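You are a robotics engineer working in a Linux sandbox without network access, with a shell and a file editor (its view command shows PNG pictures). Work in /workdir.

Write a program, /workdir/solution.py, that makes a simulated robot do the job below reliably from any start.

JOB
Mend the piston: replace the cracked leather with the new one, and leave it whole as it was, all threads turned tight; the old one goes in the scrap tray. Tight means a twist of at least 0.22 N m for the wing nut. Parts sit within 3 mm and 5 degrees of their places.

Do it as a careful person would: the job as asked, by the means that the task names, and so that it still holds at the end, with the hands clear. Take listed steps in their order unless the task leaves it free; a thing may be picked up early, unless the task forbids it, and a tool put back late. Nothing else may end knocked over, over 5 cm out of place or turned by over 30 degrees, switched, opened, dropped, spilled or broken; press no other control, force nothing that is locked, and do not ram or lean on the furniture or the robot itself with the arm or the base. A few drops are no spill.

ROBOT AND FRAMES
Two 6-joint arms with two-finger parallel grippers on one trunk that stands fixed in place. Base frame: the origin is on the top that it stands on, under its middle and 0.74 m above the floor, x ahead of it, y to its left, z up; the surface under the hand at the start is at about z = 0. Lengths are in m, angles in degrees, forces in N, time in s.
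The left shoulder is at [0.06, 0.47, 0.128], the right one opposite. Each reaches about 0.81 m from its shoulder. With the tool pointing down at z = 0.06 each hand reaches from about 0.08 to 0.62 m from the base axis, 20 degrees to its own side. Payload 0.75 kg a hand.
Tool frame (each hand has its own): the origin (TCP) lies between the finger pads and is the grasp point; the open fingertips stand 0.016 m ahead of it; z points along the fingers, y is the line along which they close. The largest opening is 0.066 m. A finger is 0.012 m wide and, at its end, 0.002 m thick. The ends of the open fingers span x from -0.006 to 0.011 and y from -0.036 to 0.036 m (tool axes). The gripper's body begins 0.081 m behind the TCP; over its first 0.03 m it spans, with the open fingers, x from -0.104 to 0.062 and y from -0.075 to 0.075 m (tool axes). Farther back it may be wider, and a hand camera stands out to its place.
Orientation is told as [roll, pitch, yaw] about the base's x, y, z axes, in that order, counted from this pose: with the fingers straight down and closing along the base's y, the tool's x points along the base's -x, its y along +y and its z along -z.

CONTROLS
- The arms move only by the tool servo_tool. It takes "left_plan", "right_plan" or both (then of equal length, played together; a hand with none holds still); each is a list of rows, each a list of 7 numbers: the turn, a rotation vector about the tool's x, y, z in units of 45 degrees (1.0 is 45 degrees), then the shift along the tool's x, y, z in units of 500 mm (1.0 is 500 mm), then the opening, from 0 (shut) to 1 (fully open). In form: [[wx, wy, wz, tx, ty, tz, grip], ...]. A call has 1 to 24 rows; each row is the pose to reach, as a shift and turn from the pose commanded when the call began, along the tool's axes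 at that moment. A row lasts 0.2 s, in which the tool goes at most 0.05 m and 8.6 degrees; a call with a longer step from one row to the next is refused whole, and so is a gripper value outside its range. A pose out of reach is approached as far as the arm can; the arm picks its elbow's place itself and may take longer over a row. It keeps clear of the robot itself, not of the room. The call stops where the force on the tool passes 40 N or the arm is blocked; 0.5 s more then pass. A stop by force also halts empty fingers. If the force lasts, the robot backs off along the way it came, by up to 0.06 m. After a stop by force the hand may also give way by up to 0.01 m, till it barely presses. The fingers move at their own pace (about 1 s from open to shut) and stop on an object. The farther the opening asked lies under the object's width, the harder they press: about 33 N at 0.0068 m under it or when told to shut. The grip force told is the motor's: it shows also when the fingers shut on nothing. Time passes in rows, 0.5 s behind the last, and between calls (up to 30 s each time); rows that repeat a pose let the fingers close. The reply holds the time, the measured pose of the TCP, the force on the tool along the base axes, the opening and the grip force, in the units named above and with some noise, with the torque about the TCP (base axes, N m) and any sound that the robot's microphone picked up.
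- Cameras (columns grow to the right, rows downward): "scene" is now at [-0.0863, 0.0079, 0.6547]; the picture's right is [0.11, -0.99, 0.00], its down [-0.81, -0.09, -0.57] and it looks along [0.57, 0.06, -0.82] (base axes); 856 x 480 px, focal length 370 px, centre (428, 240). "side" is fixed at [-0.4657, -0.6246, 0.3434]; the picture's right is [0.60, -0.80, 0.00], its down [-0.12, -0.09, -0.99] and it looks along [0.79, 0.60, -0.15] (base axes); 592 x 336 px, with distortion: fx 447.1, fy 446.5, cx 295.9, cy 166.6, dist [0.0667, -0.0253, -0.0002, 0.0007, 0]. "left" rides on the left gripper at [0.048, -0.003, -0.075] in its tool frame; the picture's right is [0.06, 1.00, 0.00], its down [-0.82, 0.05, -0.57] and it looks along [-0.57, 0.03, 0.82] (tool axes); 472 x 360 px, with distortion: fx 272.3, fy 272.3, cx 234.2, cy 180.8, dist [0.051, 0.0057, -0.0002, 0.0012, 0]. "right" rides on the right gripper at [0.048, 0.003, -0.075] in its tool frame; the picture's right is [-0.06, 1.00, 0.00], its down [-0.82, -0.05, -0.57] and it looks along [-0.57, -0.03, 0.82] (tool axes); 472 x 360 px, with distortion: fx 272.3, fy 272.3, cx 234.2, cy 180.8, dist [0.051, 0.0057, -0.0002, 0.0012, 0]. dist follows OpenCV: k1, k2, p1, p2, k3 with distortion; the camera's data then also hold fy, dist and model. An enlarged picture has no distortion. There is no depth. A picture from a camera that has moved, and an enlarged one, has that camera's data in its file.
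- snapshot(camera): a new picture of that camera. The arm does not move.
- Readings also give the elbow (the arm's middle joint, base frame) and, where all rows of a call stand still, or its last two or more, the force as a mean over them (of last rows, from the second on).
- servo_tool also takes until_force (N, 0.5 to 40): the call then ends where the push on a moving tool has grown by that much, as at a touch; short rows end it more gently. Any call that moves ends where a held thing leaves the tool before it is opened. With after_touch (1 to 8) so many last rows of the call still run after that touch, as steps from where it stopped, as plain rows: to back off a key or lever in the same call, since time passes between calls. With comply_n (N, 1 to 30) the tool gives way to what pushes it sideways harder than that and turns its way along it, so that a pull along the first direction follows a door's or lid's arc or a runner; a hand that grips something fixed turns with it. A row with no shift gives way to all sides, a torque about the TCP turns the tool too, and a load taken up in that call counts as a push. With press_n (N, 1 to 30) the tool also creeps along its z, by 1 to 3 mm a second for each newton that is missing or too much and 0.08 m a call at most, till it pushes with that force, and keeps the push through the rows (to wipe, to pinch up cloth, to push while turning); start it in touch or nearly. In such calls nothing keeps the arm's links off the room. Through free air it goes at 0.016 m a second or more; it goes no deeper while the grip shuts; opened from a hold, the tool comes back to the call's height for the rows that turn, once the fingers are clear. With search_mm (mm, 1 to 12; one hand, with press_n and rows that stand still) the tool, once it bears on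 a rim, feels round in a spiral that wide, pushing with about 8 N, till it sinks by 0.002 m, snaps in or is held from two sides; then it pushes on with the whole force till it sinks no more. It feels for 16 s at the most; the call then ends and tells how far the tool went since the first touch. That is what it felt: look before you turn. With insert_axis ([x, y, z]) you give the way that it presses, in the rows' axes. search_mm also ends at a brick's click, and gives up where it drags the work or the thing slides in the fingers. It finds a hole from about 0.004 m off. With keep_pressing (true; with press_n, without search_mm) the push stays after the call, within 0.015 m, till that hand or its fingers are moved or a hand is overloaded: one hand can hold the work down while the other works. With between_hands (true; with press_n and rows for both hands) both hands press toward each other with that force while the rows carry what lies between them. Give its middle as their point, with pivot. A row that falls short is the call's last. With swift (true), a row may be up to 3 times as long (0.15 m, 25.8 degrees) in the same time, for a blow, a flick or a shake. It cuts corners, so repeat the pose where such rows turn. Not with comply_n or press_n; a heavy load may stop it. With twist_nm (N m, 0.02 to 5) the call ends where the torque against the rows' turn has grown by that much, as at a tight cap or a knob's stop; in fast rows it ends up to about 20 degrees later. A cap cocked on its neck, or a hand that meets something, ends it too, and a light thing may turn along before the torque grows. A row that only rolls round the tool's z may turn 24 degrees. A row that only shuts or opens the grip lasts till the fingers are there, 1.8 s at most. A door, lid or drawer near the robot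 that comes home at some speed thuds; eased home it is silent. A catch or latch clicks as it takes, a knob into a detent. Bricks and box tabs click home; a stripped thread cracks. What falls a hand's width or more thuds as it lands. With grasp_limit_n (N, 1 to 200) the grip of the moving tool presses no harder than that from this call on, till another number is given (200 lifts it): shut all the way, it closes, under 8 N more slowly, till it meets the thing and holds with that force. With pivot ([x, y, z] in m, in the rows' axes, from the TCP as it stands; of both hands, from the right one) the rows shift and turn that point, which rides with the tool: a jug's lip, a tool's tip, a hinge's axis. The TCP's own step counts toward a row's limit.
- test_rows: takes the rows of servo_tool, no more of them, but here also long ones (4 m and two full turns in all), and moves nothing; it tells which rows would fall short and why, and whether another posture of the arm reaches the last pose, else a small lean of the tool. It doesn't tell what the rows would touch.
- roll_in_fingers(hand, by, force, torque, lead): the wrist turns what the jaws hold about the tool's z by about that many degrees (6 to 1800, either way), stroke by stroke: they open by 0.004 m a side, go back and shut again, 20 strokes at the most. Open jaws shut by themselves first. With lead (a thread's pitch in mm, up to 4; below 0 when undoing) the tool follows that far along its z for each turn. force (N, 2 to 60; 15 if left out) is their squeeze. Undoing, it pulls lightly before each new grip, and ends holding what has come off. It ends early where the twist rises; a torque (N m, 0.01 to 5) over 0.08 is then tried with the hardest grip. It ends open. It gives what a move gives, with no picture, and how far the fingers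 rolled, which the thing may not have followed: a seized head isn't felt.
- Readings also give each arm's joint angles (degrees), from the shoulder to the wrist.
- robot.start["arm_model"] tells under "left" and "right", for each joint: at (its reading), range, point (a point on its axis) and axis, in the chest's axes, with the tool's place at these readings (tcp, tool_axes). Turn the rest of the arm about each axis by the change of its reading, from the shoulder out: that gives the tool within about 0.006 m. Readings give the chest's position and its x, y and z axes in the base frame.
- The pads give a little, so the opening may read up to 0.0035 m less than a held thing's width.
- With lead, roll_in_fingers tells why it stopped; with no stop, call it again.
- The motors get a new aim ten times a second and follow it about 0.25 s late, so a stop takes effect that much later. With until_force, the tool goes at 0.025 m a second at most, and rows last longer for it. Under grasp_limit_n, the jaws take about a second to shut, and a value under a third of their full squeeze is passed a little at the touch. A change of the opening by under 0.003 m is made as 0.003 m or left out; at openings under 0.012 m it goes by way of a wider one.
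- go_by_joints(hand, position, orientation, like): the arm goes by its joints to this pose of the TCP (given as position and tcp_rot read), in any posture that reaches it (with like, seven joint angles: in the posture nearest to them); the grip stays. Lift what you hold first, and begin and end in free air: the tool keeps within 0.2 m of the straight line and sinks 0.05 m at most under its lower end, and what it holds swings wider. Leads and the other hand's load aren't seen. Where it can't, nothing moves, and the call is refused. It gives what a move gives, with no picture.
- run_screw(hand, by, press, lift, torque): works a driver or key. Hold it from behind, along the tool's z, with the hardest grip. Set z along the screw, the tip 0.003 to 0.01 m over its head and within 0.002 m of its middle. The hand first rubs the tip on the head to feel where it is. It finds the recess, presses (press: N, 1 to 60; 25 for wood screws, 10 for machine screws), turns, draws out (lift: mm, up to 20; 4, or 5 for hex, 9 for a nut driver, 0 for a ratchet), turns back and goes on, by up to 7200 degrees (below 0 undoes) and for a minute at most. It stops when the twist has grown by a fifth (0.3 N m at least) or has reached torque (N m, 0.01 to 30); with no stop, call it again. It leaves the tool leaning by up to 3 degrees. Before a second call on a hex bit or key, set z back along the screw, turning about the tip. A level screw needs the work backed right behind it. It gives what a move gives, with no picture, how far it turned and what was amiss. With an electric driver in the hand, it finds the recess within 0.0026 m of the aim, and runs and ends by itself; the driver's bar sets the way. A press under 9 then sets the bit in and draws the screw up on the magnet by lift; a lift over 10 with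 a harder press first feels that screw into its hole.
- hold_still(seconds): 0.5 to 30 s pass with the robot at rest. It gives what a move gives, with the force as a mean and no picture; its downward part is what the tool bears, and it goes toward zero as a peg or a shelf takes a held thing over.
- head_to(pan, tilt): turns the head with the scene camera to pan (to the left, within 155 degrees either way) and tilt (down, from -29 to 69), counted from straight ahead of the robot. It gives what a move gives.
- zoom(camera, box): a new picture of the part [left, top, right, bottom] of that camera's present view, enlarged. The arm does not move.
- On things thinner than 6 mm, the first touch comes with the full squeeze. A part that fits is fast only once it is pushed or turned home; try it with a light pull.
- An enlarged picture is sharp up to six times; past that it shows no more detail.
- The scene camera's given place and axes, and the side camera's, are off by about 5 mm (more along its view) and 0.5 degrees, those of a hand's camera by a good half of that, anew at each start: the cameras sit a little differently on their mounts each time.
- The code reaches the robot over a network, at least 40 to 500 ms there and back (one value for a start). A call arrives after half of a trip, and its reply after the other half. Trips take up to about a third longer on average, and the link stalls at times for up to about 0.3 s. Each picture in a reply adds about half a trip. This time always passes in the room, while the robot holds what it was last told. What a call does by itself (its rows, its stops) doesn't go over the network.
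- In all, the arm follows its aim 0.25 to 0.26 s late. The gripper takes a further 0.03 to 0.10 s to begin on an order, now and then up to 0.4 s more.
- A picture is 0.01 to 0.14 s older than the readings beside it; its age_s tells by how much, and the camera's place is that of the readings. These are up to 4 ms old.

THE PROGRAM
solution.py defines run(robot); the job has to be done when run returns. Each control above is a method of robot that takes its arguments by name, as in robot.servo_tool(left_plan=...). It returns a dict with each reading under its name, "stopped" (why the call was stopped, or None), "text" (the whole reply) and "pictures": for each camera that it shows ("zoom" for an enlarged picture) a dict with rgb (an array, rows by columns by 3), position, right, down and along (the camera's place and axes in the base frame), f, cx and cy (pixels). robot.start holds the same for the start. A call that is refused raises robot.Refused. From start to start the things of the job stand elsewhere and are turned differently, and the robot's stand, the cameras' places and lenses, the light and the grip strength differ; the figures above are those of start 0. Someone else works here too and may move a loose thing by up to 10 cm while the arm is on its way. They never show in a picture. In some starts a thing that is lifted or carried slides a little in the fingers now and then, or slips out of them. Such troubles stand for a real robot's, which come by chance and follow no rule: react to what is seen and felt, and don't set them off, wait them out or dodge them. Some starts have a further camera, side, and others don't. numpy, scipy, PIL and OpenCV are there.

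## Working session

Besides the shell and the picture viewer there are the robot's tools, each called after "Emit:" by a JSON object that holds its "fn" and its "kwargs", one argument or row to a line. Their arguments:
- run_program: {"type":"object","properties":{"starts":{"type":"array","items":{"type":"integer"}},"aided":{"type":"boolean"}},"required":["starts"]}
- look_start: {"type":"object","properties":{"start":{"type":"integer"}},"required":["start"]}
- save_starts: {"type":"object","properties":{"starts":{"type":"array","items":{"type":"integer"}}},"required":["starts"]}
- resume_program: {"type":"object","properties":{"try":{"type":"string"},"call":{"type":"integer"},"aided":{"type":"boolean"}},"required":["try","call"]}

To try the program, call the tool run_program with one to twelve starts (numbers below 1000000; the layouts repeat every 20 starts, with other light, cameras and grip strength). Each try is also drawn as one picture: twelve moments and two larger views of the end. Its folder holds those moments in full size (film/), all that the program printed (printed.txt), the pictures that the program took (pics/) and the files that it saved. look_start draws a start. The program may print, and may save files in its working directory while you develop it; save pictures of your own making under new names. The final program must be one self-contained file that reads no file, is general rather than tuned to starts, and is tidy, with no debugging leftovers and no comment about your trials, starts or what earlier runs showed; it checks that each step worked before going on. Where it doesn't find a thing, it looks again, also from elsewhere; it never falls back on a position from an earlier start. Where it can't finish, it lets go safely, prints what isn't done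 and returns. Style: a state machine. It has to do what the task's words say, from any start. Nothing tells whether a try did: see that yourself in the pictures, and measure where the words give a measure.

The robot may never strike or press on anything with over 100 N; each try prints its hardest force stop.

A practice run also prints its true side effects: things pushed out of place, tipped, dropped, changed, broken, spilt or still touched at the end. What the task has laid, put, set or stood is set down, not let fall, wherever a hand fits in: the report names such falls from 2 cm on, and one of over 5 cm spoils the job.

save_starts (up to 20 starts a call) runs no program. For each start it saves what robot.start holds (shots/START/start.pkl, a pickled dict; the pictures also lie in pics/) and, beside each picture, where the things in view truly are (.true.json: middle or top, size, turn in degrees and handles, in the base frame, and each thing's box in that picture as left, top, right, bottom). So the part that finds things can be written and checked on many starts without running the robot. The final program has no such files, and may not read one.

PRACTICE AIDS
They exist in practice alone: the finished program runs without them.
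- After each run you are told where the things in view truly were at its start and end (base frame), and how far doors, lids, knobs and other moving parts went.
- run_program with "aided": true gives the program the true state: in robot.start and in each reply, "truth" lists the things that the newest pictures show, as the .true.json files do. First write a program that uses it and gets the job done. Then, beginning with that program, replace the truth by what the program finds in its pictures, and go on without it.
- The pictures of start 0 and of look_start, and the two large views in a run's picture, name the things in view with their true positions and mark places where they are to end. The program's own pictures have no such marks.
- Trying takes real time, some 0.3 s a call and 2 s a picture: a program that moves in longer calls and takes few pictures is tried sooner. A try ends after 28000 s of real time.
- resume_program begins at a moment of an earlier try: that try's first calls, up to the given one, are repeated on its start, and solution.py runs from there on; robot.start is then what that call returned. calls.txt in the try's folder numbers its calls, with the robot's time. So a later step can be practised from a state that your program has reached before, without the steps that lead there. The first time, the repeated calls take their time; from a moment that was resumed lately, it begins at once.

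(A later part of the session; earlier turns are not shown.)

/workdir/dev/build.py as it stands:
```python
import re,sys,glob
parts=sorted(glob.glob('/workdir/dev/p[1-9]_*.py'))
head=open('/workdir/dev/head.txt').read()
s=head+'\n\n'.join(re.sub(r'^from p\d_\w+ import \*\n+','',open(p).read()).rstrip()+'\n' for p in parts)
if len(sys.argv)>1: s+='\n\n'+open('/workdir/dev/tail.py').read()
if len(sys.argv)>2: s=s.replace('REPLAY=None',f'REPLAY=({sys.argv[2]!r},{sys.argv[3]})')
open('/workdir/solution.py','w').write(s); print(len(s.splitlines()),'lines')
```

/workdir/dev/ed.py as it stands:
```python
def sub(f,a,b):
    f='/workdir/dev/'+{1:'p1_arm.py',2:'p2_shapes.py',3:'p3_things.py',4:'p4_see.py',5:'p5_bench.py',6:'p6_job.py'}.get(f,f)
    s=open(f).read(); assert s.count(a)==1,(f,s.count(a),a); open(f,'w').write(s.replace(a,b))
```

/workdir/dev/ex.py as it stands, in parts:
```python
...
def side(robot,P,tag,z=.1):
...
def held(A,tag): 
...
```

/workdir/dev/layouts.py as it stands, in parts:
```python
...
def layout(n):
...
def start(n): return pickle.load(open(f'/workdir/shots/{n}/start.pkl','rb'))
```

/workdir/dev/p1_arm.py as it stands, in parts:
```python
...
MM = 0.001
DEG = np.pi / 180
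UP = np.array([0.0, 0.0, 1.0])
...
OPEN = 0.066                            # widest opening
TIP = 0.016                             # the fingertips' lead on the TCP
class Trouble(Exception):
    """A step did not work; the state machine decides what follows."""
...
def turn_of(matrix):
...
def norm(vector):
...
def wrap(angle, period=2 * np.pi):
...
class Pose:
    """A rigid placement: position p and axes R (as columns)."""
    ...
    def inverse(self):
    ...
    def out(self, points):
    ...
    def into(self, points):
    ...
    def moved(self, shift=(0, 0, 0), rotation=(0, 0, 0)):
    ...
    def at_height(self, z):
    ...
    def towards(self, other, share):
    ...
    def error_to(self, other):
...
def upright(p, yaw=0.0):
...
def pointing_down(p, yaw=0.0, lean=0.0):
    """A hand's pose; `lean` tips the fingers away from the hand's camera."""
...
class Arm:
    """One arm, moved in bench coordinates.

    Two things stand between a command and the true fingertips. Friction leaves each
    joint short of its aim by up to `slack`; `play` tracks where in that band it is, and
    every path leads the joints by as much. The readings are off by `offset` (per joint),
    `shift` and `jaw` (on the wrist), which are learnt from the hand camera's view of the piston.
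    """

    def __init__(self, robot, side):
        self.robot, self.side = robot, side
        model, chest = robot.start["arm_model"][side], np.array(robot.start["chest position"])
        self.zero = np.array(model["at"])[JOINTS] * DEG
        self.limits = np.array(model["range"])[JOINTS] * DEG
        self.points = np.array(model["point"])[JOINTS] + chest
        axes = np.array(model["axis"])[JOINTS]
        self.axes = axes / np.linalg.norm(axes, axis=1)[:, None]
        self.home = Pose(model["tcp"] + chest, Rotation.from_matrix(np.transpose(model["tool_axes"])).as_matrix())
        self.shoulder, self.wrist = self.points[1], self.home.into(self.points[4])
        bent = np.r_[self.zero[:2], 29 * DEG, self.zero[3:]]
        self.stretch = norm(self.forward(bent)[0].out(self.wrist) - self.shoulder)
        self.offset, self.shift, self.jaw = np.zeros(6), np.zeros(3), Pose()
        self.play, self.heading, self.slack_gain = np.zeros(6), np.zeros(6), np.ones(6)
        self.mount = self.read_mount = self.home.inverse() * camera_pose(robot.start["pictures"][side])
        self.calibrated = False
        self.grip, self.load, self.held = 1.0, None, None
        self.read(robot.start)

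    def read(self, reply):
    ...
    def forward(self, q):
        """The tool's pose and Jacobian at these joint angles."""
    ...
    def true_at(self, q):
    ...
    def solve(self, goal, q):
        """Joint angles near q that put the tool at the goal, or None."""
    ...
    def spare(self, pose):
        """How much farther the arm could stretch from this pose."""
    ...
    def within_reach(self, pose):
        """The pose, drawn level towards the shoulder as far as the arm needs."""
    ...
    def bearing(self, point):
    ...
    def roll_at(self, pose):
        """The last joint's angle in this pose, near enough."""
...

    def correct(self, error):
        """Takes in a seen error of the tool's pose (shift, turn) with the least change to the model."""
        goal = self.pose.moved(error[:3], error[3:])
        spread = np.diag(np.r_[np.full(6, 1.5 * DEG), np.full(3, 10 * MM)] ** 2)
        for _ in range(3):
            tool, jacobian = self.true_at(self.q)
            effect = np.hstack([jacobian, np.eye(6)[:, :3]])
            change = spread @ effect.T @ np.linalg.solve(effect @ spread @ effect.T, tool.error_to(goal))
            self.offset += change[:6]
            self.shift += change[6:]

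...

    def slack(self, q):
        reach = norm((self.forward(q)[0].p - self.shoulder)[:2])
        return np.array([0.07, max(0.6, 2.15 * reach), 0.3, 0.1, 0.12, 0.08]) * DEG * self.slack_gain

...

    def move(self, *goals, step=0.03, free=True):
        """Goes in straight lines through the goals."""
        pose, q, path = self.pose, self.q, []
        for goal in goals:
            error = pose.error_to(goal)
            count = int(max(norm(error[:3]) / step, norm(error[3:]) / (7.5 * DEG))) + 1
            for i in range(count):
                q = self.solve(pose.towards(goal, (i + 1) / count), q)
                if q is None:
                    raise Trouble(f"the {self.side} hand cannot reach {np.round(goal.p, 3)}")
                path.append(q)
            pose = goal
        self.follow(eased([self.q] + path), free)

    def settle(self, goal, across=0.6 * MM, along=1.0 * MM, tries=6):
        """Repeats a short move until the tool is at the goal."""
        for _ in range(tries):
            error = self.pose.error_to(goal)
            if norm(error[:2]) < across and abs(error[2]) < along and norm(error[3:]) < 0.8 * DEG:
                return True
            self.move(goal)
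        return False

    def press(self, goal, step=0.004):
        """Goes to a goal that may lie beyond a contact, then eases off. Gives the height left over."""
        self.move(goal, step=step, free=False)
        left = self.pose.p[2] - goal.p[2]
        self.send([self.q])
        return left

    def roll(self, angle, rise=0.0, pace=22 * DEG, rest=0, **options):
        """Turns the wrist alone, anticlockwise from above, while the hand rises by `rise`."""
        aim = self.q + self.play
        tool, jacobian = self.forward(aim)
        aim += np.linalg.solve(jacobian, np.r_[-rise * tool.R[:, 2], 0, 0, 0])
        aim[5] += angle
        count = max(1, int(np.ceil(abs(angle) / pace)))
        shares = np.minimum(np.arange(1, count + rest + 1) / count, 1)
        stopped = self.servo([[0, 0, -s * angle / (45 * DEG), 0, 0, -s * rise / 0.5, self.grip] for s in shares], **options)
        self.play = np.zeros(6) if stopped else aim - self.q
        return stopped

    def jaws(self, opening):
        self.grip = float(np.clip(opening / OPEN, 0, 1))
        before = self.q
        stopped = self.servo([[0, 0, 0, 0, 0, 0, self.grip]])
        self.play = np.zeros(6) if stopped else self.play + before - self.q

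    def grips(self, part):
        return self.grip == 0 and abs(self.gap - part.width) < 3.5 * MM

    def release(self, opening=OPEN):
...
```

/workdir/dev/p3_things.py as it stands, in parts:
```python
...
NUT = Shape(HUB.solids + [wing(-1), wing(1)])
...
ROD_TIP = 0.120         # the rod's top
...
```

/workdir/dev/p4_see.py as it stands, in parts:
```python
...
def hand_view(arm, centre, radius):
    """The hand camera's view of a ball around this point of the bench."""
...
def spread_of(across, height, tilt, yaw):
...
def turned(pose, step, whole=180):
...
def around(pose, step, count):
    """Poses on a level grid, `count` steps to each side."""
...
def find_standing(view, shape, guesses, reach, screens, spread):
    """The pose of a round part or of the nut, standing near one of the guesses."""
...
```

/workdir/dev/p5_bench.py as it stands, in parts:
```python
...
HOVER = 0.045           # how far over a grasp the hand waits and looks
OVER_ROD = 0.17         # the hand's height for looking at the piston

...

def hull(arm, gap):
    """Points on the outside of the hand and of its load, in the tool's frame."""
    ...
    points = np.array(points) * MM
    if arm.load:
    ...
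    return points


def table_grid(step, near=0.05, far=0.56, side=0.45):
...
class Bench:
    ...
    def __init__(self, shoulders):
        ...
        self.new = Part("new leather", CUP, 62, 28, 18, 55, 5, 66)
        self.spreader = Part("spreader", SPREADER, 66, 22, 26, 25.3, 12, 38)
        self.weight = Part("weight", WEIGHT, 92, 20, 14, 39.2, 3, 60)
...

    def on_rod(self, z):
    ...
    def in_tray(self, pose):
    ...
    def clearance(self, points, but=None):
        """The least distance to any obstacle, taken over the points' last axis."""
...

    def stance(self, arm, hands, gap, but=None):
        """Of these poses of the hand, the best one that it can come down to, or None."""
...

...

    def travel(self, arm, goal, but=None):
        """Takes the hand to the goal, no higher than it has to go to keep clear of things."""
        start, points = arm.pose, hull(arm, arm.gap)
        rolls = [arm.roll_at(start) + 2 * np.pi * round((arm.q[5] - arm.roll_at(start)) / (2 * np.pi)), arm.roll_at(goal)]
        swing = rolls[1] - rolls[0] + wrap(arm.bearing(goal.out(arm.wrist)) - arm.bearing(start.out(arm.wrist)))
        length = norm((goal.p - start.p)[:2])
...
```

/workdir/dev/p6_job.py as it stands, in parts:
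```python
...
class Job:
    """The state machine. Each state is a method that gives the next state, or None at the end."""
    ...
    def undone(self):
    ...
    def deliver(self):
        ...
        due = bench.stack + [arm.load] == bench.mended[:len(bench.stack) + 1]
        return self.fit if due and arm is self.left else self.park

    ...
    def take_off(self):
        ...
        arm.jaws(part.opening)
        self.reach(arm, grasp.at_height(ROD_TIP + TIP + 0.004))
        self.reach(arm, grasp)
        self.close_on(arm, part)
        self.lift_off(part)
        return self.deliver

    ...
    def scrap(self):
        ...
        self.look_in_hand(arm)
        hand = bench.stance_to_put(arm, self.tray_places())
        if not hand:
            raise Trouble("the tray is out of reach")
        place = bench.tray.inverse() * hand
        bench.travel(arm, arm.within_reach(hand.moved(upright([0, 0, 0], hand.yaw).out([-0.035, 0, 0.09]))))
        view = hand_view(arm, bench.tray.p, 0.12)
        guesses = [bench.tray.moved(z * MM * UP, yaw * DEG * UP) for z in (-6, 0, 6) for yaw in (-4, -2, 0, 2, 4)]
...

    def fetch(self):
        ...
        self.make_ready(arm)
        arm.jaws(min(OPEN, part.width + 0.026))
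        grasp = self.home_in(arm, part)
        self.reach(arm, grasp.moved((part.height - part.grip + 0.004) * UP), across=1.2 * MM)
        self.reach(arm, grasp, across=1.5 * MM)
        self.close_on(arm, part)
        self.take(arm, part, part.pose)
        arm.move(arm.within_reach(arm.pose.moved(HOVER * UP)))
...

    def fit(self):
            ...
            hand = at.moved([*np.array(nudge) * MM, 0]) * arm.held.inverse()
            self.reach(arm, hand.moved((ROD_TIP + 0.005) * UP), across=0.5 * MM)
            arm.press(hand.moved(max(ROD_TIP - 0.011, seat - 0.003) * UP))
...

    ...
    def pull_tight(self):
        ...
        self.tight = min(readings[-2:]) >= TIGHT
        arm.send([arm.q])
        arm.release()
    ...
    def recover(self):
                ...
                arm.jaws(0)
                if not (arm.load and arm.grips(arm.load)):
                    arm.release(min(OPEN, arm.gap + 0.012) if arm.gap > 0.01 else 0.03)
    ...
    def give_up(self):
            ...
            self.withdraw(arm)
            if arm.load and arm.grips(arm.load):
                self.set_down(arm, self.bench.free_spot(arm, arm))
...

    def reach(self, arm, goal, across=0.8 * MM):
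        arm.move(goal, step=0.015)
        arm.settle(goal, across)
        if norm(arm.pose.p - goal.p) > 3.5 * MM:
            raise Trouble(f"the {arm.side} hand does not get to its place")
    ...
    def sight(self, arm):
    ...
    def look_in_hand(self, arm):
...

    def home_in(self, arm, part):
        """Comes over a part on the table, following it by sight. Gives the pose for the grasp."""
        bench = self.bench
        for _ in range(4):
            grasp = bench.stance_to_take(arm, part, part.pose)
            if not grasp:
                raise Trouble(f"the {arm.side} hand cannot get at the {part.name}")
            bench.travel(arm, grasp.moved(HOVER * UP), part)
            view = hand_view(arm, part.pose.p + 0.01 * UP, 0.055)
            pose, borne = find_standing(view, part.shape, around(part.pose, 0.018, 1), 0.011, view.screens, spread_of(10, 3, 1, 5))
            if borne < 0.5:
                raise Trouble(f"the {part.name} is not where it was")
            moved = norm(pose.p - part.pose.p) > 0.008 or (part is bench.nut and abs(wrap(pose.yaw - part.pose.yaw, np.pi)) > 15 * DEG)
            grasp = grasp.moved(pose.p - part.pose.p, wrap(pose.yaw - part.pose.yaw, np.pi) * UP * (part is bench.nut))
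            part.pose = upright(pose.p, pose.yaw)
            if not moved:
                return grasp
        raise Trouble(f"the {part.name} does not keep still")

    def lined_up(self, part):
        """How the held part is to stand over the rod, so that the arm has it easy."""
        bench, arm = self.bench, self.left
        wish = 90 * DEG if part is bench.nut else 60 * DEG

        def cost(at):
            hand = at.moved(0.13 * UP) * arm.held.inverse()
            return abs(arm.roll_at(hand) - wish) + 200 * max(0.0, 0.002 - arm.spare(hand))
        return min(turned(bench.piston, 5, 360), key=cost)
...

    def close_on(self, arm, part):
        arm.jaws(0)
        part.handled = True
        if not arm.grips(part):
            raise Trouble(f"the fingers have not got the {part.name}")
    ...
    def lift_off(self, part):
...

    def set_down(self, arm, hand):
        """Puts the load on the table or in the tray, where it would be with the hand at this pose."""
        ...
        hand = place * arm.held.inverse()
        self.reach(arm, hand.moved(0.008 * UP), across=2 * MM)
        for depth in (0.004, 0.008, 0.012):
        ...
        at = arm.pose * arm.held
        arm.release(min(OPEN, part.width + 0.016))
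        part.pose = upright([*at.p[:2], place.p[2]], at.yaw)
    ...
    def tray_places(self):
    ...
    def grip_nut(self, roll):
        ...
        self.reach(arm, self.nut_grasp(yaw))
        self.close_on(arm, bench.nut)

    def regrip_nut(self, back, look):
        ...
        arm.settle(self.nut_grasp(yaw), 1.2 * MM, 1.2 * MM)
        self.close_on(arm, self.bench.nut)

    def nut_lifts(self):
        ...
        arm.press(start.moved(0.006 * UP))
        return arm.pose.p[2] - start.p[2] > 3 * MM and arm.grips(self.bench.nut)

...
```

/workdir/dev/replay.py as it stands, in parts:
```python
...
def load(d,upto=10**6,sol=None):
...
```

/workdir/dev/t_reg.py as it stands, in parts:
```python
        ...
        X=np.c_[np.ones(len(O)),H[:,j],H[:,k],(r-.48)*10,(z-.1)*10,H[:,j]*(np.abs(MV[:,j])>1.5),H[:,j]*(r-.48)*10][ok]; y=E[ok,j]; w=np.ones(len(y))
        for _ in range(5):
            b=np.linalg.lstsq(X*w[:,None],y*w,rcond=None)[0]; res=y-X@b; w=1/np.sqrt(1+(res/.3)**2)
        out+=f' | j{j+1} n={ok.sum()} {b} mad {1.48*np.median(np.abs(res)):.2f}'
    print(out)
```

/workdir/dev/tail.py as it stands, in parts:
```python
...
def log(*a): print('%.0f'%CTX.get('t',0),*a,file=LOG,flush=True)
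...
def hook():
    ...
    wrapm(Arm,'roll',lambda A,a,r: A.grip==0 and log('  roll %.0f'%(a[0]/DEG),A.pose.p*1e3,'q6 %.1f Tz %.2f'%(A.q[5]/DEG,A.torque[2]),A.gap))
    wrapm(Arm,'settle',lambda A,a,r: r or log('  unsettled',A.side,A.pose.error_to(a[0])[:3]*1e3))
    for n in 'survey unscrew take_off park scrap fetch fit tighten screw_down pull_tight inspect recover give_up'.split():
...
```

View /workdir/pics/a.png

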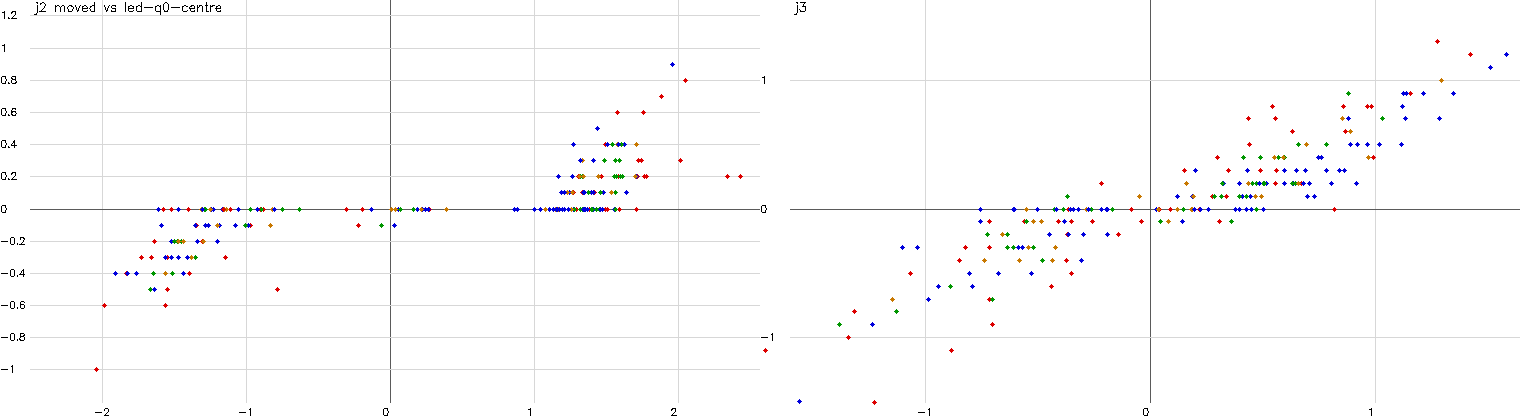

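```bash
cd /workdir/dev; cp -r /workdir/dev /tmp/dev_v1; python3 - <<'E'
from ed import sub
import re
sub(1,'''    Two things stand between a command and the true fingertips. Friction leaves each
    joint short of its aim by up to `slack`; `play` tracks where in that band it is, and
    every path leads the joints by as much. The readings are off by `offset` (per joint),
''','''    Two things stand between a command and the true fingertips. Friction leaves each
    joint short of its aim, so every path leads the joints by as much; `bias` and `drag`
    follow the middle and the width of that band. The readings are off by `offset` (per joint),
''')
sub(1,'''        self.play, self.heading, self.slack_gain = np.zeros(6), np.zeros(6), np.ones(6)
''','''        self.sense = -np.sign(self.axes[0, 2])      # the arms are mirror images
        self.drag = np.ones(6)
''')
sub(1,'''        self.grip, self.load, self.held = 1.0, None, None
        self.read(robot.start)
''','''        self.grip, self.span, self.load, self.held = 1.0, OPEN, None, None
        self.read(robot.start)
        self.start_afresh()

    def start_afresh(self):
        self.aim, self.bias, self.gain = self.q.copy(), np.zeros(6), 0.9
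''')
sub(1,'''    def correct(self, error):''','''    def can_take(self, pose):
        """Whether the arm can take this pose, with some room to its joints' limits."""
        if self.spare(pose) < 0:
            return False
        seed = np.r_[-self.sense * self.bearing(pose.out(self.wrist)), 0.2, 1.6, 0, 1.4, self.sense * self.roll_at(pose)]
        q = self.solve(pose, seed)
        return q is not None and np.all((q > self.limits[:, 0] + 6 * DEG) & (q < self.limits[:, 1] - 6 * DEG)) and abs(q[3]) < 65 * DEG

    def correct(self, error):''')
s=open('p1_arm.py').read()
a=s.index('    def slack(self, q):'); b=s.index('    def move(self')
s=s[:a]+'''    def command_for(self, q, heading=0.0):
        """The aim that brings the joints to q as they turn this way; with no heading, leaves them slack there."""
        reach = norm((self.forward(q)[0].p - self.shoulder)[:2])
        slack = np.array([0.07, 0.55 + 1.3 * reach, 0.35, 0.1, 0.12, 0.08])
        droop = np.array([0, -4.2 * max(reach - 0.36, 0), 0, 0, 0, 0])
        return q + self.bias + (droop + heading * slack * self.drag) * DEG

    def servo(self, rows, aim, **options):
        plan = [[float(value) for value in row] for row in rows]
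        self.read(self.robot.servo_tool(**{self.side + "_plan": plan}, **options))
        self.aim = aim
        if self.reply["stopped"]:
            self.start_afresh()
        return self.reply["stopped"]

    def send(self, aims):
        """Commands the joint angles one after the other, a row each."""
        poses = [self.forward(self.aim)[0]]
        for aim in aims:
            last, goal = poses[-1], self.forward(aim)[0]
            error = last.error_to(goal)
            count = int(max(norm(error[:3]) / 0.048, norm(error[3:]) / (8.3 * DEG))) + 1
            poses += [last.towards(goal, (i + 1) / count) for i in range(count)]
        for first in range(0, len(poses) - 1, 24):
            steps = [poses[first].inverse() * pose for pose in poses[first + 1:first + 25]]
            if self.servo([[*turn_of(s.R) / (45 * DEG), *s.p / 0.5, self.grip] for s in steps], aims[-1]):
                break
        return self.reply["stopped"]

    def slacken(self):
        self.send([self.command_for(self.q)])

    def follow(self, path, free):
        """Leads the joints along the path and leaves them slack. What a `free` path misses is due to friction."""
        before, at, heading, aims = self.q.copy(), self.q.copy(), np.zeros(6), []
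        for q in path:
            moving = np.abs(q - at) > 0.03 * DEG
            heading = np.where(moving, np.sign(q - at), heading)
            at = np.where(moving, q, at)
            aims.append(self.command_for(q, heading))
        stopped = self.send(aims + [aims[-1], self.command_for(path[-1])])
        if self.load and not self.grips():
            raise Trouble(f"the {self.load.name} has left the {self.side} hand")
        if stopped and free:
            raise Trouble(f"the {self.side} arm was stopped: {stopped}")
        if free:
            miss = np.clip(path[-1] - self.q, -DEG, DEG)
            miss *= (heading != 0) & ((self.q != before) | (heading * miss > 0))
            self.bias += self.gain * miss
            self.drag = np.clip(self.drag + 0.1 * heading * miss / DEG / [0.2, 1.2, 0.35, 0.3, 0.3, 0.3], 0.4, 1.5)
            self.gain = max(0.45, 0.8 * self.gain)

'''+s[b:]
open('p1_arm.py','w').write(s)
sub(1,'''along=1.0 * MM, tries=6''','''along=1.0 * MM, tries=7''')
sub(1,'''        self.send([self.q])
        return left''','''        self.slacken()
        return left''')
sub(1,'''        aim = self.q + self.play
        tool, jacobian = self.forward(aim)
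        aim += np.linalg.solve(jacobian, np.r_[-rise * tool.R[:, 2], 0, 0, 0])
        aim[5] += angle
''','''        tool, jacobian = self.forward(self.aim)
        aim = self.aim + np.linalg.solve(jacobian, np.r_[-rise * tool.R[:, 2], 0, 0, 0])
        aim[5] += self.sense * angle
''')
sub(1,'''        stopped = self.servo([[0, 0, -s * angle / (45 * DEG), 0, 0, -s * rise / 0.5, self.grip] for s in shares], **options)
        self.play = np.zeros(6) if stopped else aim - self.q
        return stopped
''','''        return self.servo([[0, 0, -s * angle / (45 * DEG), 0, 0, -s * rise / 0.5, self.grip] for s in shares], aim, **options)
''')
sub(1,'''        before = self.q
        stopped = self.servo([[0, 0, 0, 0, 0, 0, self.grip]])
        self.play = np.zeros(6) if stopped else self.play + before - self.q

    def grips(self, part):
        return self.grip == 0 and abs(self.gap - part.width) < 3.5 * MM
''','''        self.servo([[0, 0, 0, 0, 0, 0, self.grip]], self.aim)

    def grips(self):
        """Whether the jaws are shut on something as wide as expected."""
        return self.grip == 0 and abs(self.gap - self.span) < 3.5 * MM
''')
sub(5,'''        rolls = [arm.roll_at(start) + 2 * np.pi * round((arm.q[5] - arm.roll_at(start)) / (2 * np.pi)), arm.roll_at(goal)]
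        swing = rolls[1] - rolls[0] + wrap(''','''        roll = arm.sense * arm.q[5] + wrap(arm.roll_at(start) - arm.sense * arm.q[5])
        swing = arm.roll_at(goal) - roll + wrap(''')

s=open('p5_bench.py').read()
a=s.index('    def stance(self'); b=s.index('    def travel(self')
s=s[:a]+'''    def best_of(self, arm, groups, but):
        """The best stance that the hand can come down to, or None. Later groups cost more."""
        best = None
        for group in groups:
            if best and best.merit > FREE_ROOM - 0.004 - group[0].cost:
                break
            points = hull(arm, group[0].opening)
            for stance in group:
                hand, above, roll = stance.hand, stance.hand.moved(HOVER * UP), abs(arm.roll_at(stance.hand))
                if min(arm.spare(hand), arm.spare(above)) < 0 or roll > 155 * DEG:
                    continue
                clear = self.clearance(np.vstack([hand.towards(above, share).out(points) for share in (0, 0.5, 1)]), but)
                stance.merit = min(clear, FREE_ROOM) - 0.0015 * roll ** 2 - stance.cost
                if clear > 2 * MM and not (best and best.merit > stance.merit) and arm.can_take(hand) and arm.can_take(above):
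                    best = stance
        return best

    def stance_to_take(self, arm, part, at, plain=False):
        """How to take a part: straight from above if it can be done, else leaning or in a narrower way."""
        ways = [(np.arange(0, 360, 15), part.width, 0.0)]
        if part is self.nut:
            ways = [((-90, 90), part.width, 0.0), ((0, 180), 2 * part.radius, 0.012), ((-115, -65, 65, 115), part.width, 0.014)]
        groups = [[Stance(part.grasp(at, at.yaw + yaw * DEG, side * lean * DEG), span, min(OPEN, span + room),
                          cost + 0.002 * (room < 0.02) + (0.006 + 0.0003 * lean) * (lean > 0)) for yaw in yaws for side in {1, -1 if lean else 1}]
                  for yaws, span, cost in ways for room in (0.026, 0.009) for lean in (0, 10, 18, 26, 34)]
        groups.sort(key=lambda group: group[0].cost)
        return self.best_of(arm, groups[:1] if plain else groups, part)

    def stance_to_put(self, arm, places):
        opening = min(OPEN, arm.span + 0.016)
        groups = [[Stance(at * arm.held.inverse(), arm.span, opening, 0.002 * i) for at in turned(place, 15, 360)] for i, place in enumerate(places)]
        return self.best_of(arm, groups, arm.load)

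    def free_spot(self, arm, taker):
        """The hand's pose for setting its load down where the taker can pick it up again."""
        part, spots = arm.load, table_grid(0.015, near=0.09, far=0.5, side=0.42)
        centres = np.array([spot.p for spot in spots])
        room = self.clearance(centres[:, None] + 0.012 * UP, part) - part.radius
        room[np.all(np.abs(self.tray.into(centres)[:, :2]) < [0.07, 0.055], axis=1)] = 0
        aside = centres - self.piston.p
        sight_line = np.r_[self.piston.p[:2] + [0.09, 0], 0]
        behind = (aside @ sight_line > 0) & (np.abs(np.cross(aside, sight_line)[:, 2]) < 0.06 * norm(sight_line))
        reaches = np.array([np.linalg.norm((centres - one.shoulder)[:, :2], axis=1) for one in (arm, taker)])
        between_arms = np.maximum(0.16 - np.abs(centres[:, 1]), 0) * (arm is taker)
        cost = (0.5 * np.linalg.norm(aside, axis=1) + 3 * np.maximum(0.055 - room, 0) + 0.05 * behind + 0.4 * between_arms
                + 2 * np.maximum(reaches - 0.53, 0).sum(0) + 2 * np.maximum(0.27 - reaches, 0).sum(0))
        usable, options = np.flatnonzero((room > 0.015) & (reaches.max(0) < 0.69)), []
        for index in usable[np.argsort(cost[usable])][:120]:
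            put = self.stance_to_put(arm, [spots[index]])
            take = put and self.stance_to_take(taker, part, upright(centres[index], (put.hand * arm.held).yaw), plain=part is not self.old)
            if take:
                options.append((4 * (put.merit + take.merit) - cost[index], put.hand))
                if len(options) == 10 or min(put.merit, take.merit) > 0.8 * FREE_ROOM:
                    break
        if not options:
            raise Trouble(f"there is no free place for the {part.name}")
        return max(options, key=lambda option: option[0])[1]

'''+s[b:]
s=s.replace('''OVER_ROD = 0.17 ''','''FREE_ROOM = 0.022       # a clearance that leaves nothing to wish for
OVER_ROD = 0.17 ''').replace('''def hull(arm''','''class Stance:
    """A pose of the hand at a part, with the width that it grips and its opening around that."""

    def __init__(self, hand, span, opening, cost):
        self.hand, self.span, self.opening, self.cost = hand, span, opening, cost
        self.merit = None


def hull(arm''')
s=s.replace('SPREADER, 66, 22, 26, 25.3, 12, 38','SPREADER, 66, 22, 26, 25.3, 15.5, 38')
open('p5_bench.py','w').write(s)

sub(6,'''        return self.fit if due and arm is self.left else self.park''','''        askew = arm.held.lean > (4 if arm.load is bench.nut else 8) * DEG
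        crosswise = arm.load is bench.nut and abs(arm.held.R[0, 1]) < np.cos(12 * DEG)
        return self.fit if due and arm is self.left and not (askew or crosswise) else self.park''')
sub(6,'''        self.close_on(arm, part)
        self.lift_off(part)''','''        self.close_on(arm, part, part.width)
        self.lift_off(part)''')
sub(6,'''        hand = bench.stance_to_put(arm, self.tray_places())
        if not hand:
            raise Trouble("the tray is out of reach")
        place = bench.tray.inverse() * hand
        bench.travel(arm, arm.within_reach(hand.moved(upright([0, 0, 0], hand.yaw).out([-0.035, 0, 0.09]))))
''','''        stance = bench.stance_to_put(arm, self.tray_places())
        if not stance:
            raise Trouble("the tray is out of reach")
        place, yaw = bench.tray.inverse() * stance.hand, stance.hand.yaw
        bench.travel(arm, arm.within_reach(pointing_down(upright(bench.tray.p, yaw).out([-0.035, 0, 0.12]), yaw)))
''')
sub(6,'''        arm.jaws(min(OPEN, part.width + 0.026))
        grasp = self.home_in(arm, part)
        self.reach(arm, grasp.moved((part.height - part.grip + 0.004) * UP), across=1.2 * MM)
        self.reach(arm, grasp, across=1.5 * MM)
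        self.close_on(arm, part)
''','''        stance = self.home_in(arm, part)
        self.reach(arm, stance.hand, across=1.5 * MM)
        self.close_on(arm, part, stance.span)
''')
s=open('p6_job.py').read()
a=s.index('    def home_in(self'); b=s.index('    def lined_up(self')
s=s[:a]+'''    def home_in(self, arm, part):
        """Comes down to just over a part on the table, following it by sight. Gives the stance for the grasp."""
        for _ in range(4):
            stance = self.bench.stance_to_take(arm, part, part.pose)
            if not stance:
                raise Trouble(f"the {arm.side} hand cannot get at the {part.name}")
            arm.jaws(stance.opening)
            self.bench.travel(arm, stance.hand.moved(HOVER * UP), part)
            if self.still_there(arm, part, stance):
                self.reach(arm, stance.hand.moved((part.height - part.grip + 0.008) * UP), across=3 * MM, along=3 * MM)
                if self.still_there(arm, part, stance):
                    self.reach(arm, stance.hand.moved((part.height - part.grip + 0.003) * UP), across=1.2 * MM, along=2.5 * MM)
                    return stance
                arm.move(arm.within_reach(arm.pose.moved(0.03 * UP)))
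        raise Trouble(f"the {part.name} does not keep still")

    def still_there(self, arm, part, stance):
        """Looks at the part and moves the stance with it. False if it is so far off as to need a new stance."""
        view = hand_view(arm, part.pose.p + 0.01 * UP, 0.055)
        pose, borne = find_standing(view, part.shape, around(part.pose, 0.018, 1), 0.011, view.screens, spread_of(10, 3, 1, 5))
        if borne < 0.5:
            raise Trouble(f"the {part.name} is not where it was")
        shift, swing = pose.p - part.pose.p, wrap(pose.yaw - part.pose.yaw, np.pi) * (part.shape is NUT)
        stance.hand, part.pose = stance.hand.moved(shift, swing * UP), upright(pose.p, part.pose.yaw + swing)
        return norm(shift) < 0.012 and abs(swing) < 12 * DEG

'''+s[b:]
a=s.index('        for _ in range(4):\n            arm.press(upright(bench.on_rod(ROD_TIP + 0.014)'); b=s.index('    def set_down(self')
s=s[:a]+'''        for _ in range(5):
            arm.move(upright(bench.on_rod(ROD_TIP + 0.016).p, at.yaw) * arm.held.inverse(), step=0.008)
            self.look_in_hand(arm)
            if (arm.pose * arm.held).p[2] > ROD_TIP + 0.006:
                return
        raise Trouble(f"the {part.name} sticks on the rod")

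'''+s[b:]
open('p6_job.py','w').write(s)
sub(6,'''    def reach(self, arm, goal, across=0.8 * MM):
        arm.move(goal, step=0.015)
        arm.settle(goal, across)
        if norm(arm.pose.p - goal.p) > 3.5 * MM:''','''    def reach(self, arm, goal, across=0.8 * MM, along=1.0 * MM):
        arm.move(goal, step=0.015)
        if not (arm.settle(goal, across, along) or arm.settle(goal, across + MM, along + 1.5 * MM, 4)):''')
sub(1,'''        """Repeats a short move until the tool is at the goal."""
        for _ in range(tries):
            error = self.pose.error_to(goal)
            if norm(error[:2]) < across and abs(error[2]) < along and norm(error[3:]) < 0.8 * DEG:
                return True
            self.move(goal)
        return False
''','''        """Repeats a short move until the tool is at the goal, and tells whether it is."""
        while True:
            error = self.pose.error_to(goal)
            there = norm(error[:2]) < across and abs(error[2]) < along and norm(error[3:]) < 0.8 * DEG
            if there or tries == 0:
                return there
            self.move(goal)
            tries -= 1
''')
sub(1,'along=1.0 * MM, tries=7','along=1.0 * MM, tries=5')
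sub(6,'''self.reach(arm, grasp.at_height(ROD_TIP + TIP + 0.004))''','''self.reach(arm, grasp.at_height(ROD_TIP + TIP + 0.004), along=3 * MM)''')
sub(6,'''self.reach(arm, hand.moved((ROD_TIP + 0.005) * UP), across=0.5 * MM)''','''self.reach(arm, hand.moved((ROD_TIP + 0.006) * UP), across=0.5 * MM, along=2 * MM)''')
sub(6,'''self.reach(arm, hand.moved(0.008 * UP), across=2 * MM)''','''self.reach(arm, hand.moved(0.008 * UP), across=2 * MM, along=3 * MM)''')
sub(6,'''    def close_on(self, arm, part):
        arm.jaws(0)
        part.handled = True
        if not arm.grips(part):''','''    def close_on(self, arm, part, span):
        arm.jaws(0)
        arm.span, part.handled = span, True
        if not arm.grips():''')
sub(6,'''        self.close_on(arm, bench.nut)''','''        self.close_on(arm, bench.nut, bench.nut.width)''')
sub(6,'''        self.close_on(arm, self.bench.nut)''','''        self.close_on(arm, self.bench.nut, self.bench.nut.width)''')
sub(6,'''arm.release(min(OPEN, part.width + 0.016))''','''arm.release(min(OPEN, arm.span + 0.016))''')
sub(6,'''arm.send([arm.q])''','''arm.slacken()''')
sub(6,'''if not (arm.load and arm.grips(arm.load)):''','''if not (arm.load and arm.grips()):''')
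sub(6,'''if arm.load and arm.grips(arm.load):''','''if arm.load and arm.grips():''')
sub(6,'''arm.grips(self.bench.nut)''','''arm.grips()''')
sub('tail.py',"log('  unsettled',A.side,A.pose.error_to(a[0])[:3]*1e3))","log('  unsettled',A.side,A.pose.error_to(a[0])[:3]*1e3,A.bias[1:3]/DEG,A.drag[1:3]))")
E
cat layouts.py; python3 build.py d
```

```text
import json,glob,pickle,numpy as np
def layout(n):
    T={}
    for f in sorted(glob.glob(f'/workdir/shots/{n}/pics/*.true.json')):
        J=json.load(open(f)); J=J if isinstance(J,list) else J.get('things',J)
        T.update({t['name']:t for t in J if 'centre' in t})
    return T
def start(n): return pickle.load(open(f'/workdir/shots/{n}/start.pkl','rb'))
1624 lines
```

```bash
cd /workdir/dev; cat > t_plan.py <<'E'
import sys,time,io,contextlib,traceback
from p6_job import *
import p6_job as J
from layouts import *
np.set_printoptions(precision=3,suppress=True,linewidth=200)
class Rob:
    class Refused(Exception): pass
W={}
def follow(self,path,free):
    b=W['job'].bench; pts=hull(self,self.gap)
    for q in path:
        p=self.true_at(q)[0]
        if norm((p.p-b.piston.p)[:2])>.02:
            c=b.clearance(p.out(pts),W.get('but') or self.load)
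            if c<W['clear'][0]: W['clear']=(round(float(c),4),W['state'],self.side,p.p)
    self.q=path[-1].copy(); self.aim=self.q.copy()
def roll(self,angle,rise=0,pace=0,rest=0,**o):
    self.q=self.q+np.r_[0,0,0,0,0,self.sense*angle]; self.torque=np.array([0,0,.6 if W['job'].bench.nut_height<=.1061 and angle<=0 else 0.])
def jaws(self,o): self.grip=float(np.clip(o/OPEN,0,1)); self.gap=o or self.span
Arm.follow=follow; Arm.roll=roll; Arm.jaws=jaws; Arm.slacken=lambda s:None
Arm.grips=lambda s:s.grip==0
def press(self,goal,step=0):
    self.move(goal); return .004
Arm.press=press
class Sim(Job):
    def try_sight(s,arm,spread=None): return [0.]*6
    def calibrate(s,arm):
        p=s.bench.piston; yaw=arm.bearing(p.p); s.bench.travel(arm,arm.within_reach(pointing_down(upright(p.p,yaw).out([-.05,0,.21]),yaw))); arm.calibrated=True
    def look_in_hand(s,arm): return True
    def see_nut(s): return upright(s.bench.on_rod(s.bench.nut_height).p,W['nutyaw'])
    def nut_lifts(s): return True
    def still_there(s,arm,part,stance):
        W['but']=part
        if stance.cost>0: W['notes'].append(f'{part.name[:3]}{arm.side[0]}:{stance.cost*1e3:.0f}')
        return True
    def see_tray(s,arm): pass
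    def fetch(s):
        b=s.bench; part=b.old if not b.in_tray(b.old.pose) else b.mended[len(b.stack)]
        if W['shove'] and part.name not in W['shoved']:
            W['shoved'].append(part.name); rng=W['rng']
            for _ in range(200):
                a=rng.uniform(0,7); p=part.pose.moved(rng.uniform(.04,.1)*np.array([np.cos(a),np.sin(a),0]),rng.uniform(-.3,.3)*UP)
                if b.clearance((p.p+.01*UP)[None],part)>part.radius+.001 and not np.all(np.abs(b.tray.into(p.p)[:2])<[.07,.055]) and p.p[0]>0: part.pose=p; break
        W['part']=part
        return Job.fetch(s)
def sim(n,seed):
    r=Rob(); r.start=start(n); T=layout(n); job=Sim(r); b=job.bench; rng=np.random.default_rng(seed)
    W.clear(); W.update(job=job,clear=(1,),notes=[],shove=seed>0,shoved=[],rng=rng,nutyaw=rng.uniform(0,3.14))
    b.piston=upright([*T['wing nut']['centre'][:2],0]); b.tray=upright([*T['scrap tray']['centre'][:2],0],T['scrap tray']['yaw']*DEG)
    if 'piston leaflet' in T:
        t=T['piston leaflet']; y=(t['yaw']+90)*DEG; b.leaflet=upright([*t['centre'][:2],0],y)*Pose([-.096,0,0])
    b.new.pose=upright([*T['new leather']['centre'][:2],0]); job.lookout.survey=lambda c:None
    J.hand_view=lambda *a:type('V',(),{'screens':[]}); J.matches=lambda v,s,g,*a:[(1,b.tray)]; J.refine=lambda v,s,p,*a:(p,1.)
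    state=job.survey; k=0; t0=time.time()
    try:
        while state:
            W['state']=state.__name__; W['but']=None; state=state(); k+=1; assert k<90,'loop'
        res='ok' if not job.undone() else str(job.undone())
    except Exception as e: res=f"FAIL {W['state']} {e!r} {[x.name for x in traceback.extract_tb(e.__traceback__)][1:]} {W.get('part') and W['part'].pose and W['part'].pose.p} piston {b.piston.p}"
    return res,k,W['clear'],sorted(set(W['notes'])),round(time.time()-t0)
if __name__=='__main__':
    for seed in eval(sys.argv[2]):
        for n in eval(sys.argv[1]):
            r=sim(n,seed*100+n if seed else 0)
            if seed==0 or r[0]!='ok' or r[2][0]<.001: print(n,seed,*r,flush=True)
E
(python3 t_plan.py "range(0,20,2)" "[0]" > /tmp/o1 2>&1 & python3 t_plan.py "range(1,20,2)" "[0]" > /tmp/o2 2>&1; wait); cat /tmp/o1 /tmp/o2 | cut -c1-250 | sed 's/array//'
```

```text
0 0 ok 42 (-0.0073, 'park', 'left', ([0.375, 0.165, 0.025])) [] 3
2 0 ok 42 (-0.0073, 'park', 'left', ([0.33 , 0.24 , 0.026])) [] 3
4 0 ok 42 (-0.0073, 'park', 'left', ([0.285, 0.15 , 0.025])) [] 3
Traceback (most recent call last):
  File "/workdir/dev/t_plan.py", line 64, in <module>
    r=sim(n,seed*100+n if seed else 0)
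  File "/workdir/dev/t_plan.py", line 49, in sim
    b.piston=upright([*T['wing nut']['centre'][:2],0]); b.tray=upright([*T['scrap tray']['centre'][:2],0],T['scrap tray']['yaw']*DEG)
                                                                         ~^^^^^^^^^^^^^^
KeyError: 'scrap tray'
1 0 ok 42 (-0.0073, 'park', 'left', ([0.255, 0.195, 0.026])) [] 3
3 0 ok 42 (-0.0073, 'park', 'left', ([0.21 , 0.15 , 0.026])) [] 3
5 0 ok 42 (-0.0073, 'park', 'left', ([0.315, 0.15 , 0.025])) [] 3
7 0 ok 42 (-0.0073, 'park', 'left', ([0.12 , 0.12 , 0.026])) [] 5
9 0 ok 42 (-0.0073, 'park', 'left', ([0.27 , 0.15 , 0.025])) [] 3
11 0 ok 42 (-0.0073, 'park', 'left', ([0.315, 0.195, 0.025])) [] 3
13 0 ok 46 (-0.0073, 'park', 'left', ([0.315, 0.195, 0.025])) ['newl:11'] 3
Traceback (most recent call last):
  File "/workdir/dev/t_plan.py", line 64, in <module>
    r=sim(n,seed*100+n if seed else 0)
  File "/workdir/dev/t_plan.py", line 49, in sim
    b.piston=upright([*T['wing nut']['centre'][:2],0]); b.tray=upright([*T['scrap tray']['centre'][:2],0],T['scrap tray']['yaw']*DEG)
                                                                         ~^^^^^^^^^^^^^^
KeyError: 'scrap tray'
```

```bash
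cd /workdir/dev; python3 - <<'E'
from ed import sub
sub('layouts.py',"        T.update({t['name']:t for t in J if 'centre' in t})","        T.update({t['name']:{'centre':t.get('top'),**t} for t in J if 'centre' in t or t['name'] not in T})")
sub('t_plan.py',"    b=W['job'].bench; pts=hull(self,self.gap)\n","    b=W['job'].bench; pts=hull(self,self.gap); W['last']=self.load or W.get('last')\n")
sub('t_plan.py',"W.get('but') or self.load)","W.get('but') or W['last'])")
E
(python3 t_plan.py "range(0,20,2)" "[0]" > /tmp/o1 2>&1 & python3 t_plan.py "range(1,20,2)" "[0]" > /tmp/o2 2>&1; wait); cat /tmp/o1 /tmp/o2 | cut -c1-250 | sed 's/array//'; (python3 t_plan.py "range(0,20,2)" "range(1,5)" > /tmp/o1 2>&1 & python3 t_plan.py "range(1,20,2)" "range(1,5)" > /tmp/o2 2>&1; wait); cat /tmp/o1 /tmp/o2 | cut -c1-250 | sed 's/array//'
```

```text
0 0 ok 42 (0.0157, 'park', 'left', ([0.289, 0.071, 0.155])) [] 3
2 0 ok 42 (0.0157, 'park', 'left', ([0.297, 0.085, 0.157])) [] 3
4 0 ok 42 (0.0168, 'scrap', 'right', ([ 0.295, -0.211,  0.021])) [] 3
6 0 ok 42 (0.0168, 'scrap', 'right', ([ 0.164, -0.12 ,  0.021])) [] 3
8 0 ok 42 (0.0157, 'park', 'left', ([0.27 , 0.123, 0.157])) [] 3
10 0 ok 42 (0.0152, 'fetch', 'left', ([0.22 , 0.089, 0.14 ])) [] 3
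12 0 ok 42 (0.0157, 'fetch', 'left', ([0.273, 0.162, 0.125])) [] 3
14 0 ok 42 (0.0168, 'scrap', 'right', ([ 0.224, -0.244,  0.021])) [] 3
16 0 ok 42 (0.0145, 'fetch', 'left', ([0.151, 0.032, 0.097])) [] 3
18 0 ok 42 (0.016, 'park', 'left', ([ 0.233, -0.02 ,  0.155])) [] 3
1 0 ok 42 (0.016, 'park', 'left', ([0.286, 0.036, 0.157])) [] 3
3 0 ok 42 (0.0158, 'park', 'left', ([0.3  , 0.068, 0.155])) [] 3
5 0 ok 42 (0.0157, 'park', 'left', ([0.286, 0.   , 0.157])) [] 3
7 0 ok 42 (0.0168, 'park', 'left', ([ 0.201, -0.01 ,  0.168])) [] 5
9 0 ok 42 (0.0168, 'scrap', 'right', ([ 0.339, -0.283,  0.021])) [] 3
11 0 ok 42 (0.016, 'park', 'left', ([0.297, 0.046, 0.157])) [] 3
13 0 ok 46 (0.0144, 'park', 'left', ([ 0.277, -0.   ,  0.116])) ['newl:11'] 3
15 0 ok 38 (0.0173, 'fetch', 'left', ([0.328, 0.195, 0.152])) [] 2
17 0 ok 42 (0.0158, 'park', 'left', ([0.18 , 0.045, 0.029])) [] 5
19 0 ok 42 (0.016, 'park', 'left', ([0.286, 0.04 , 0.157])) [] 3
12 1 FAIL screw_down Trouble('the left hand cannot reach [0.22  0.15  0.134]') ['screw_down', 'regrip_nut', 'settle', 'move'] None piston [0.22 0.15 0.  ] 46 (0.0039, 'fetch', 'right', ([ 0.217, -0.017,  0.043])) ['weil:9', 'winl:9'] 4
6 4 FAIL screw_down Trouble('the left hand cannot reach [0.17  0.15  0.134]') ['screw_down', 'regrip_nut', 'settle', 'move'] None piston [0.17 0.15 0.  ] 42 (0.0161, 'scrap', 'right', ([ 0.162, -0.119,  0.022])) ['crar:9', 'winl:9'] 4
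11 1 FAIL screw_down Trouble('the left hand cannot reach [0.32  0.05  0.134]') ['screw_down', 'regrip_nut', 'settle', 'move'] None piston [0.32 0.05 0.  ] 38 (0.0082, 'fetch', 'right', ([0.223, 0.094, 0.028])) ['crar:9', 'sprl:2'] 3
11 3 FAIL screw_down Trouble('the left hand cannot reach [0.32  0.05  0.134]') ['screw_down', 'regrip_nut', 'settle', 'move'] None piston [0.32 0.05 0.  ] 38 (0.0157, 'fetch', 'left', ([0.463, 0.178, 0.037])) ['sprl:2'] 3
3 4 FAIL unscrew Trouble('the left hand cannot reach [0.32  0.05  0.126]') ['unscrew', 'regrip_nut', 'settle', 'move'] None piston [0.32 0.05 0.  ] 2 (0.0479, 'unscrew', 'left', ([0.308, 0.069, 0.208])) [] 0
```

```bash
cd /workdir/dev; python3 - <<'E'
from ed import sub
sub(6,'''        if look:
            yaw += wrap(self.see_nut().yaw + 90 * DEG - yaw, np.pi)
        arm.settle(''','''        if look:
            wish = yaw - 0.3 * arm.q[5]
            yaw = wish + wrap(self.see_nut().yaw + 90 * DEG - wish, np.pi)
            arm.roll(yaw - arm.pose.yaw)
        arm.settle(''')
E
python3 build.py d
```

```text
1626 lines
```

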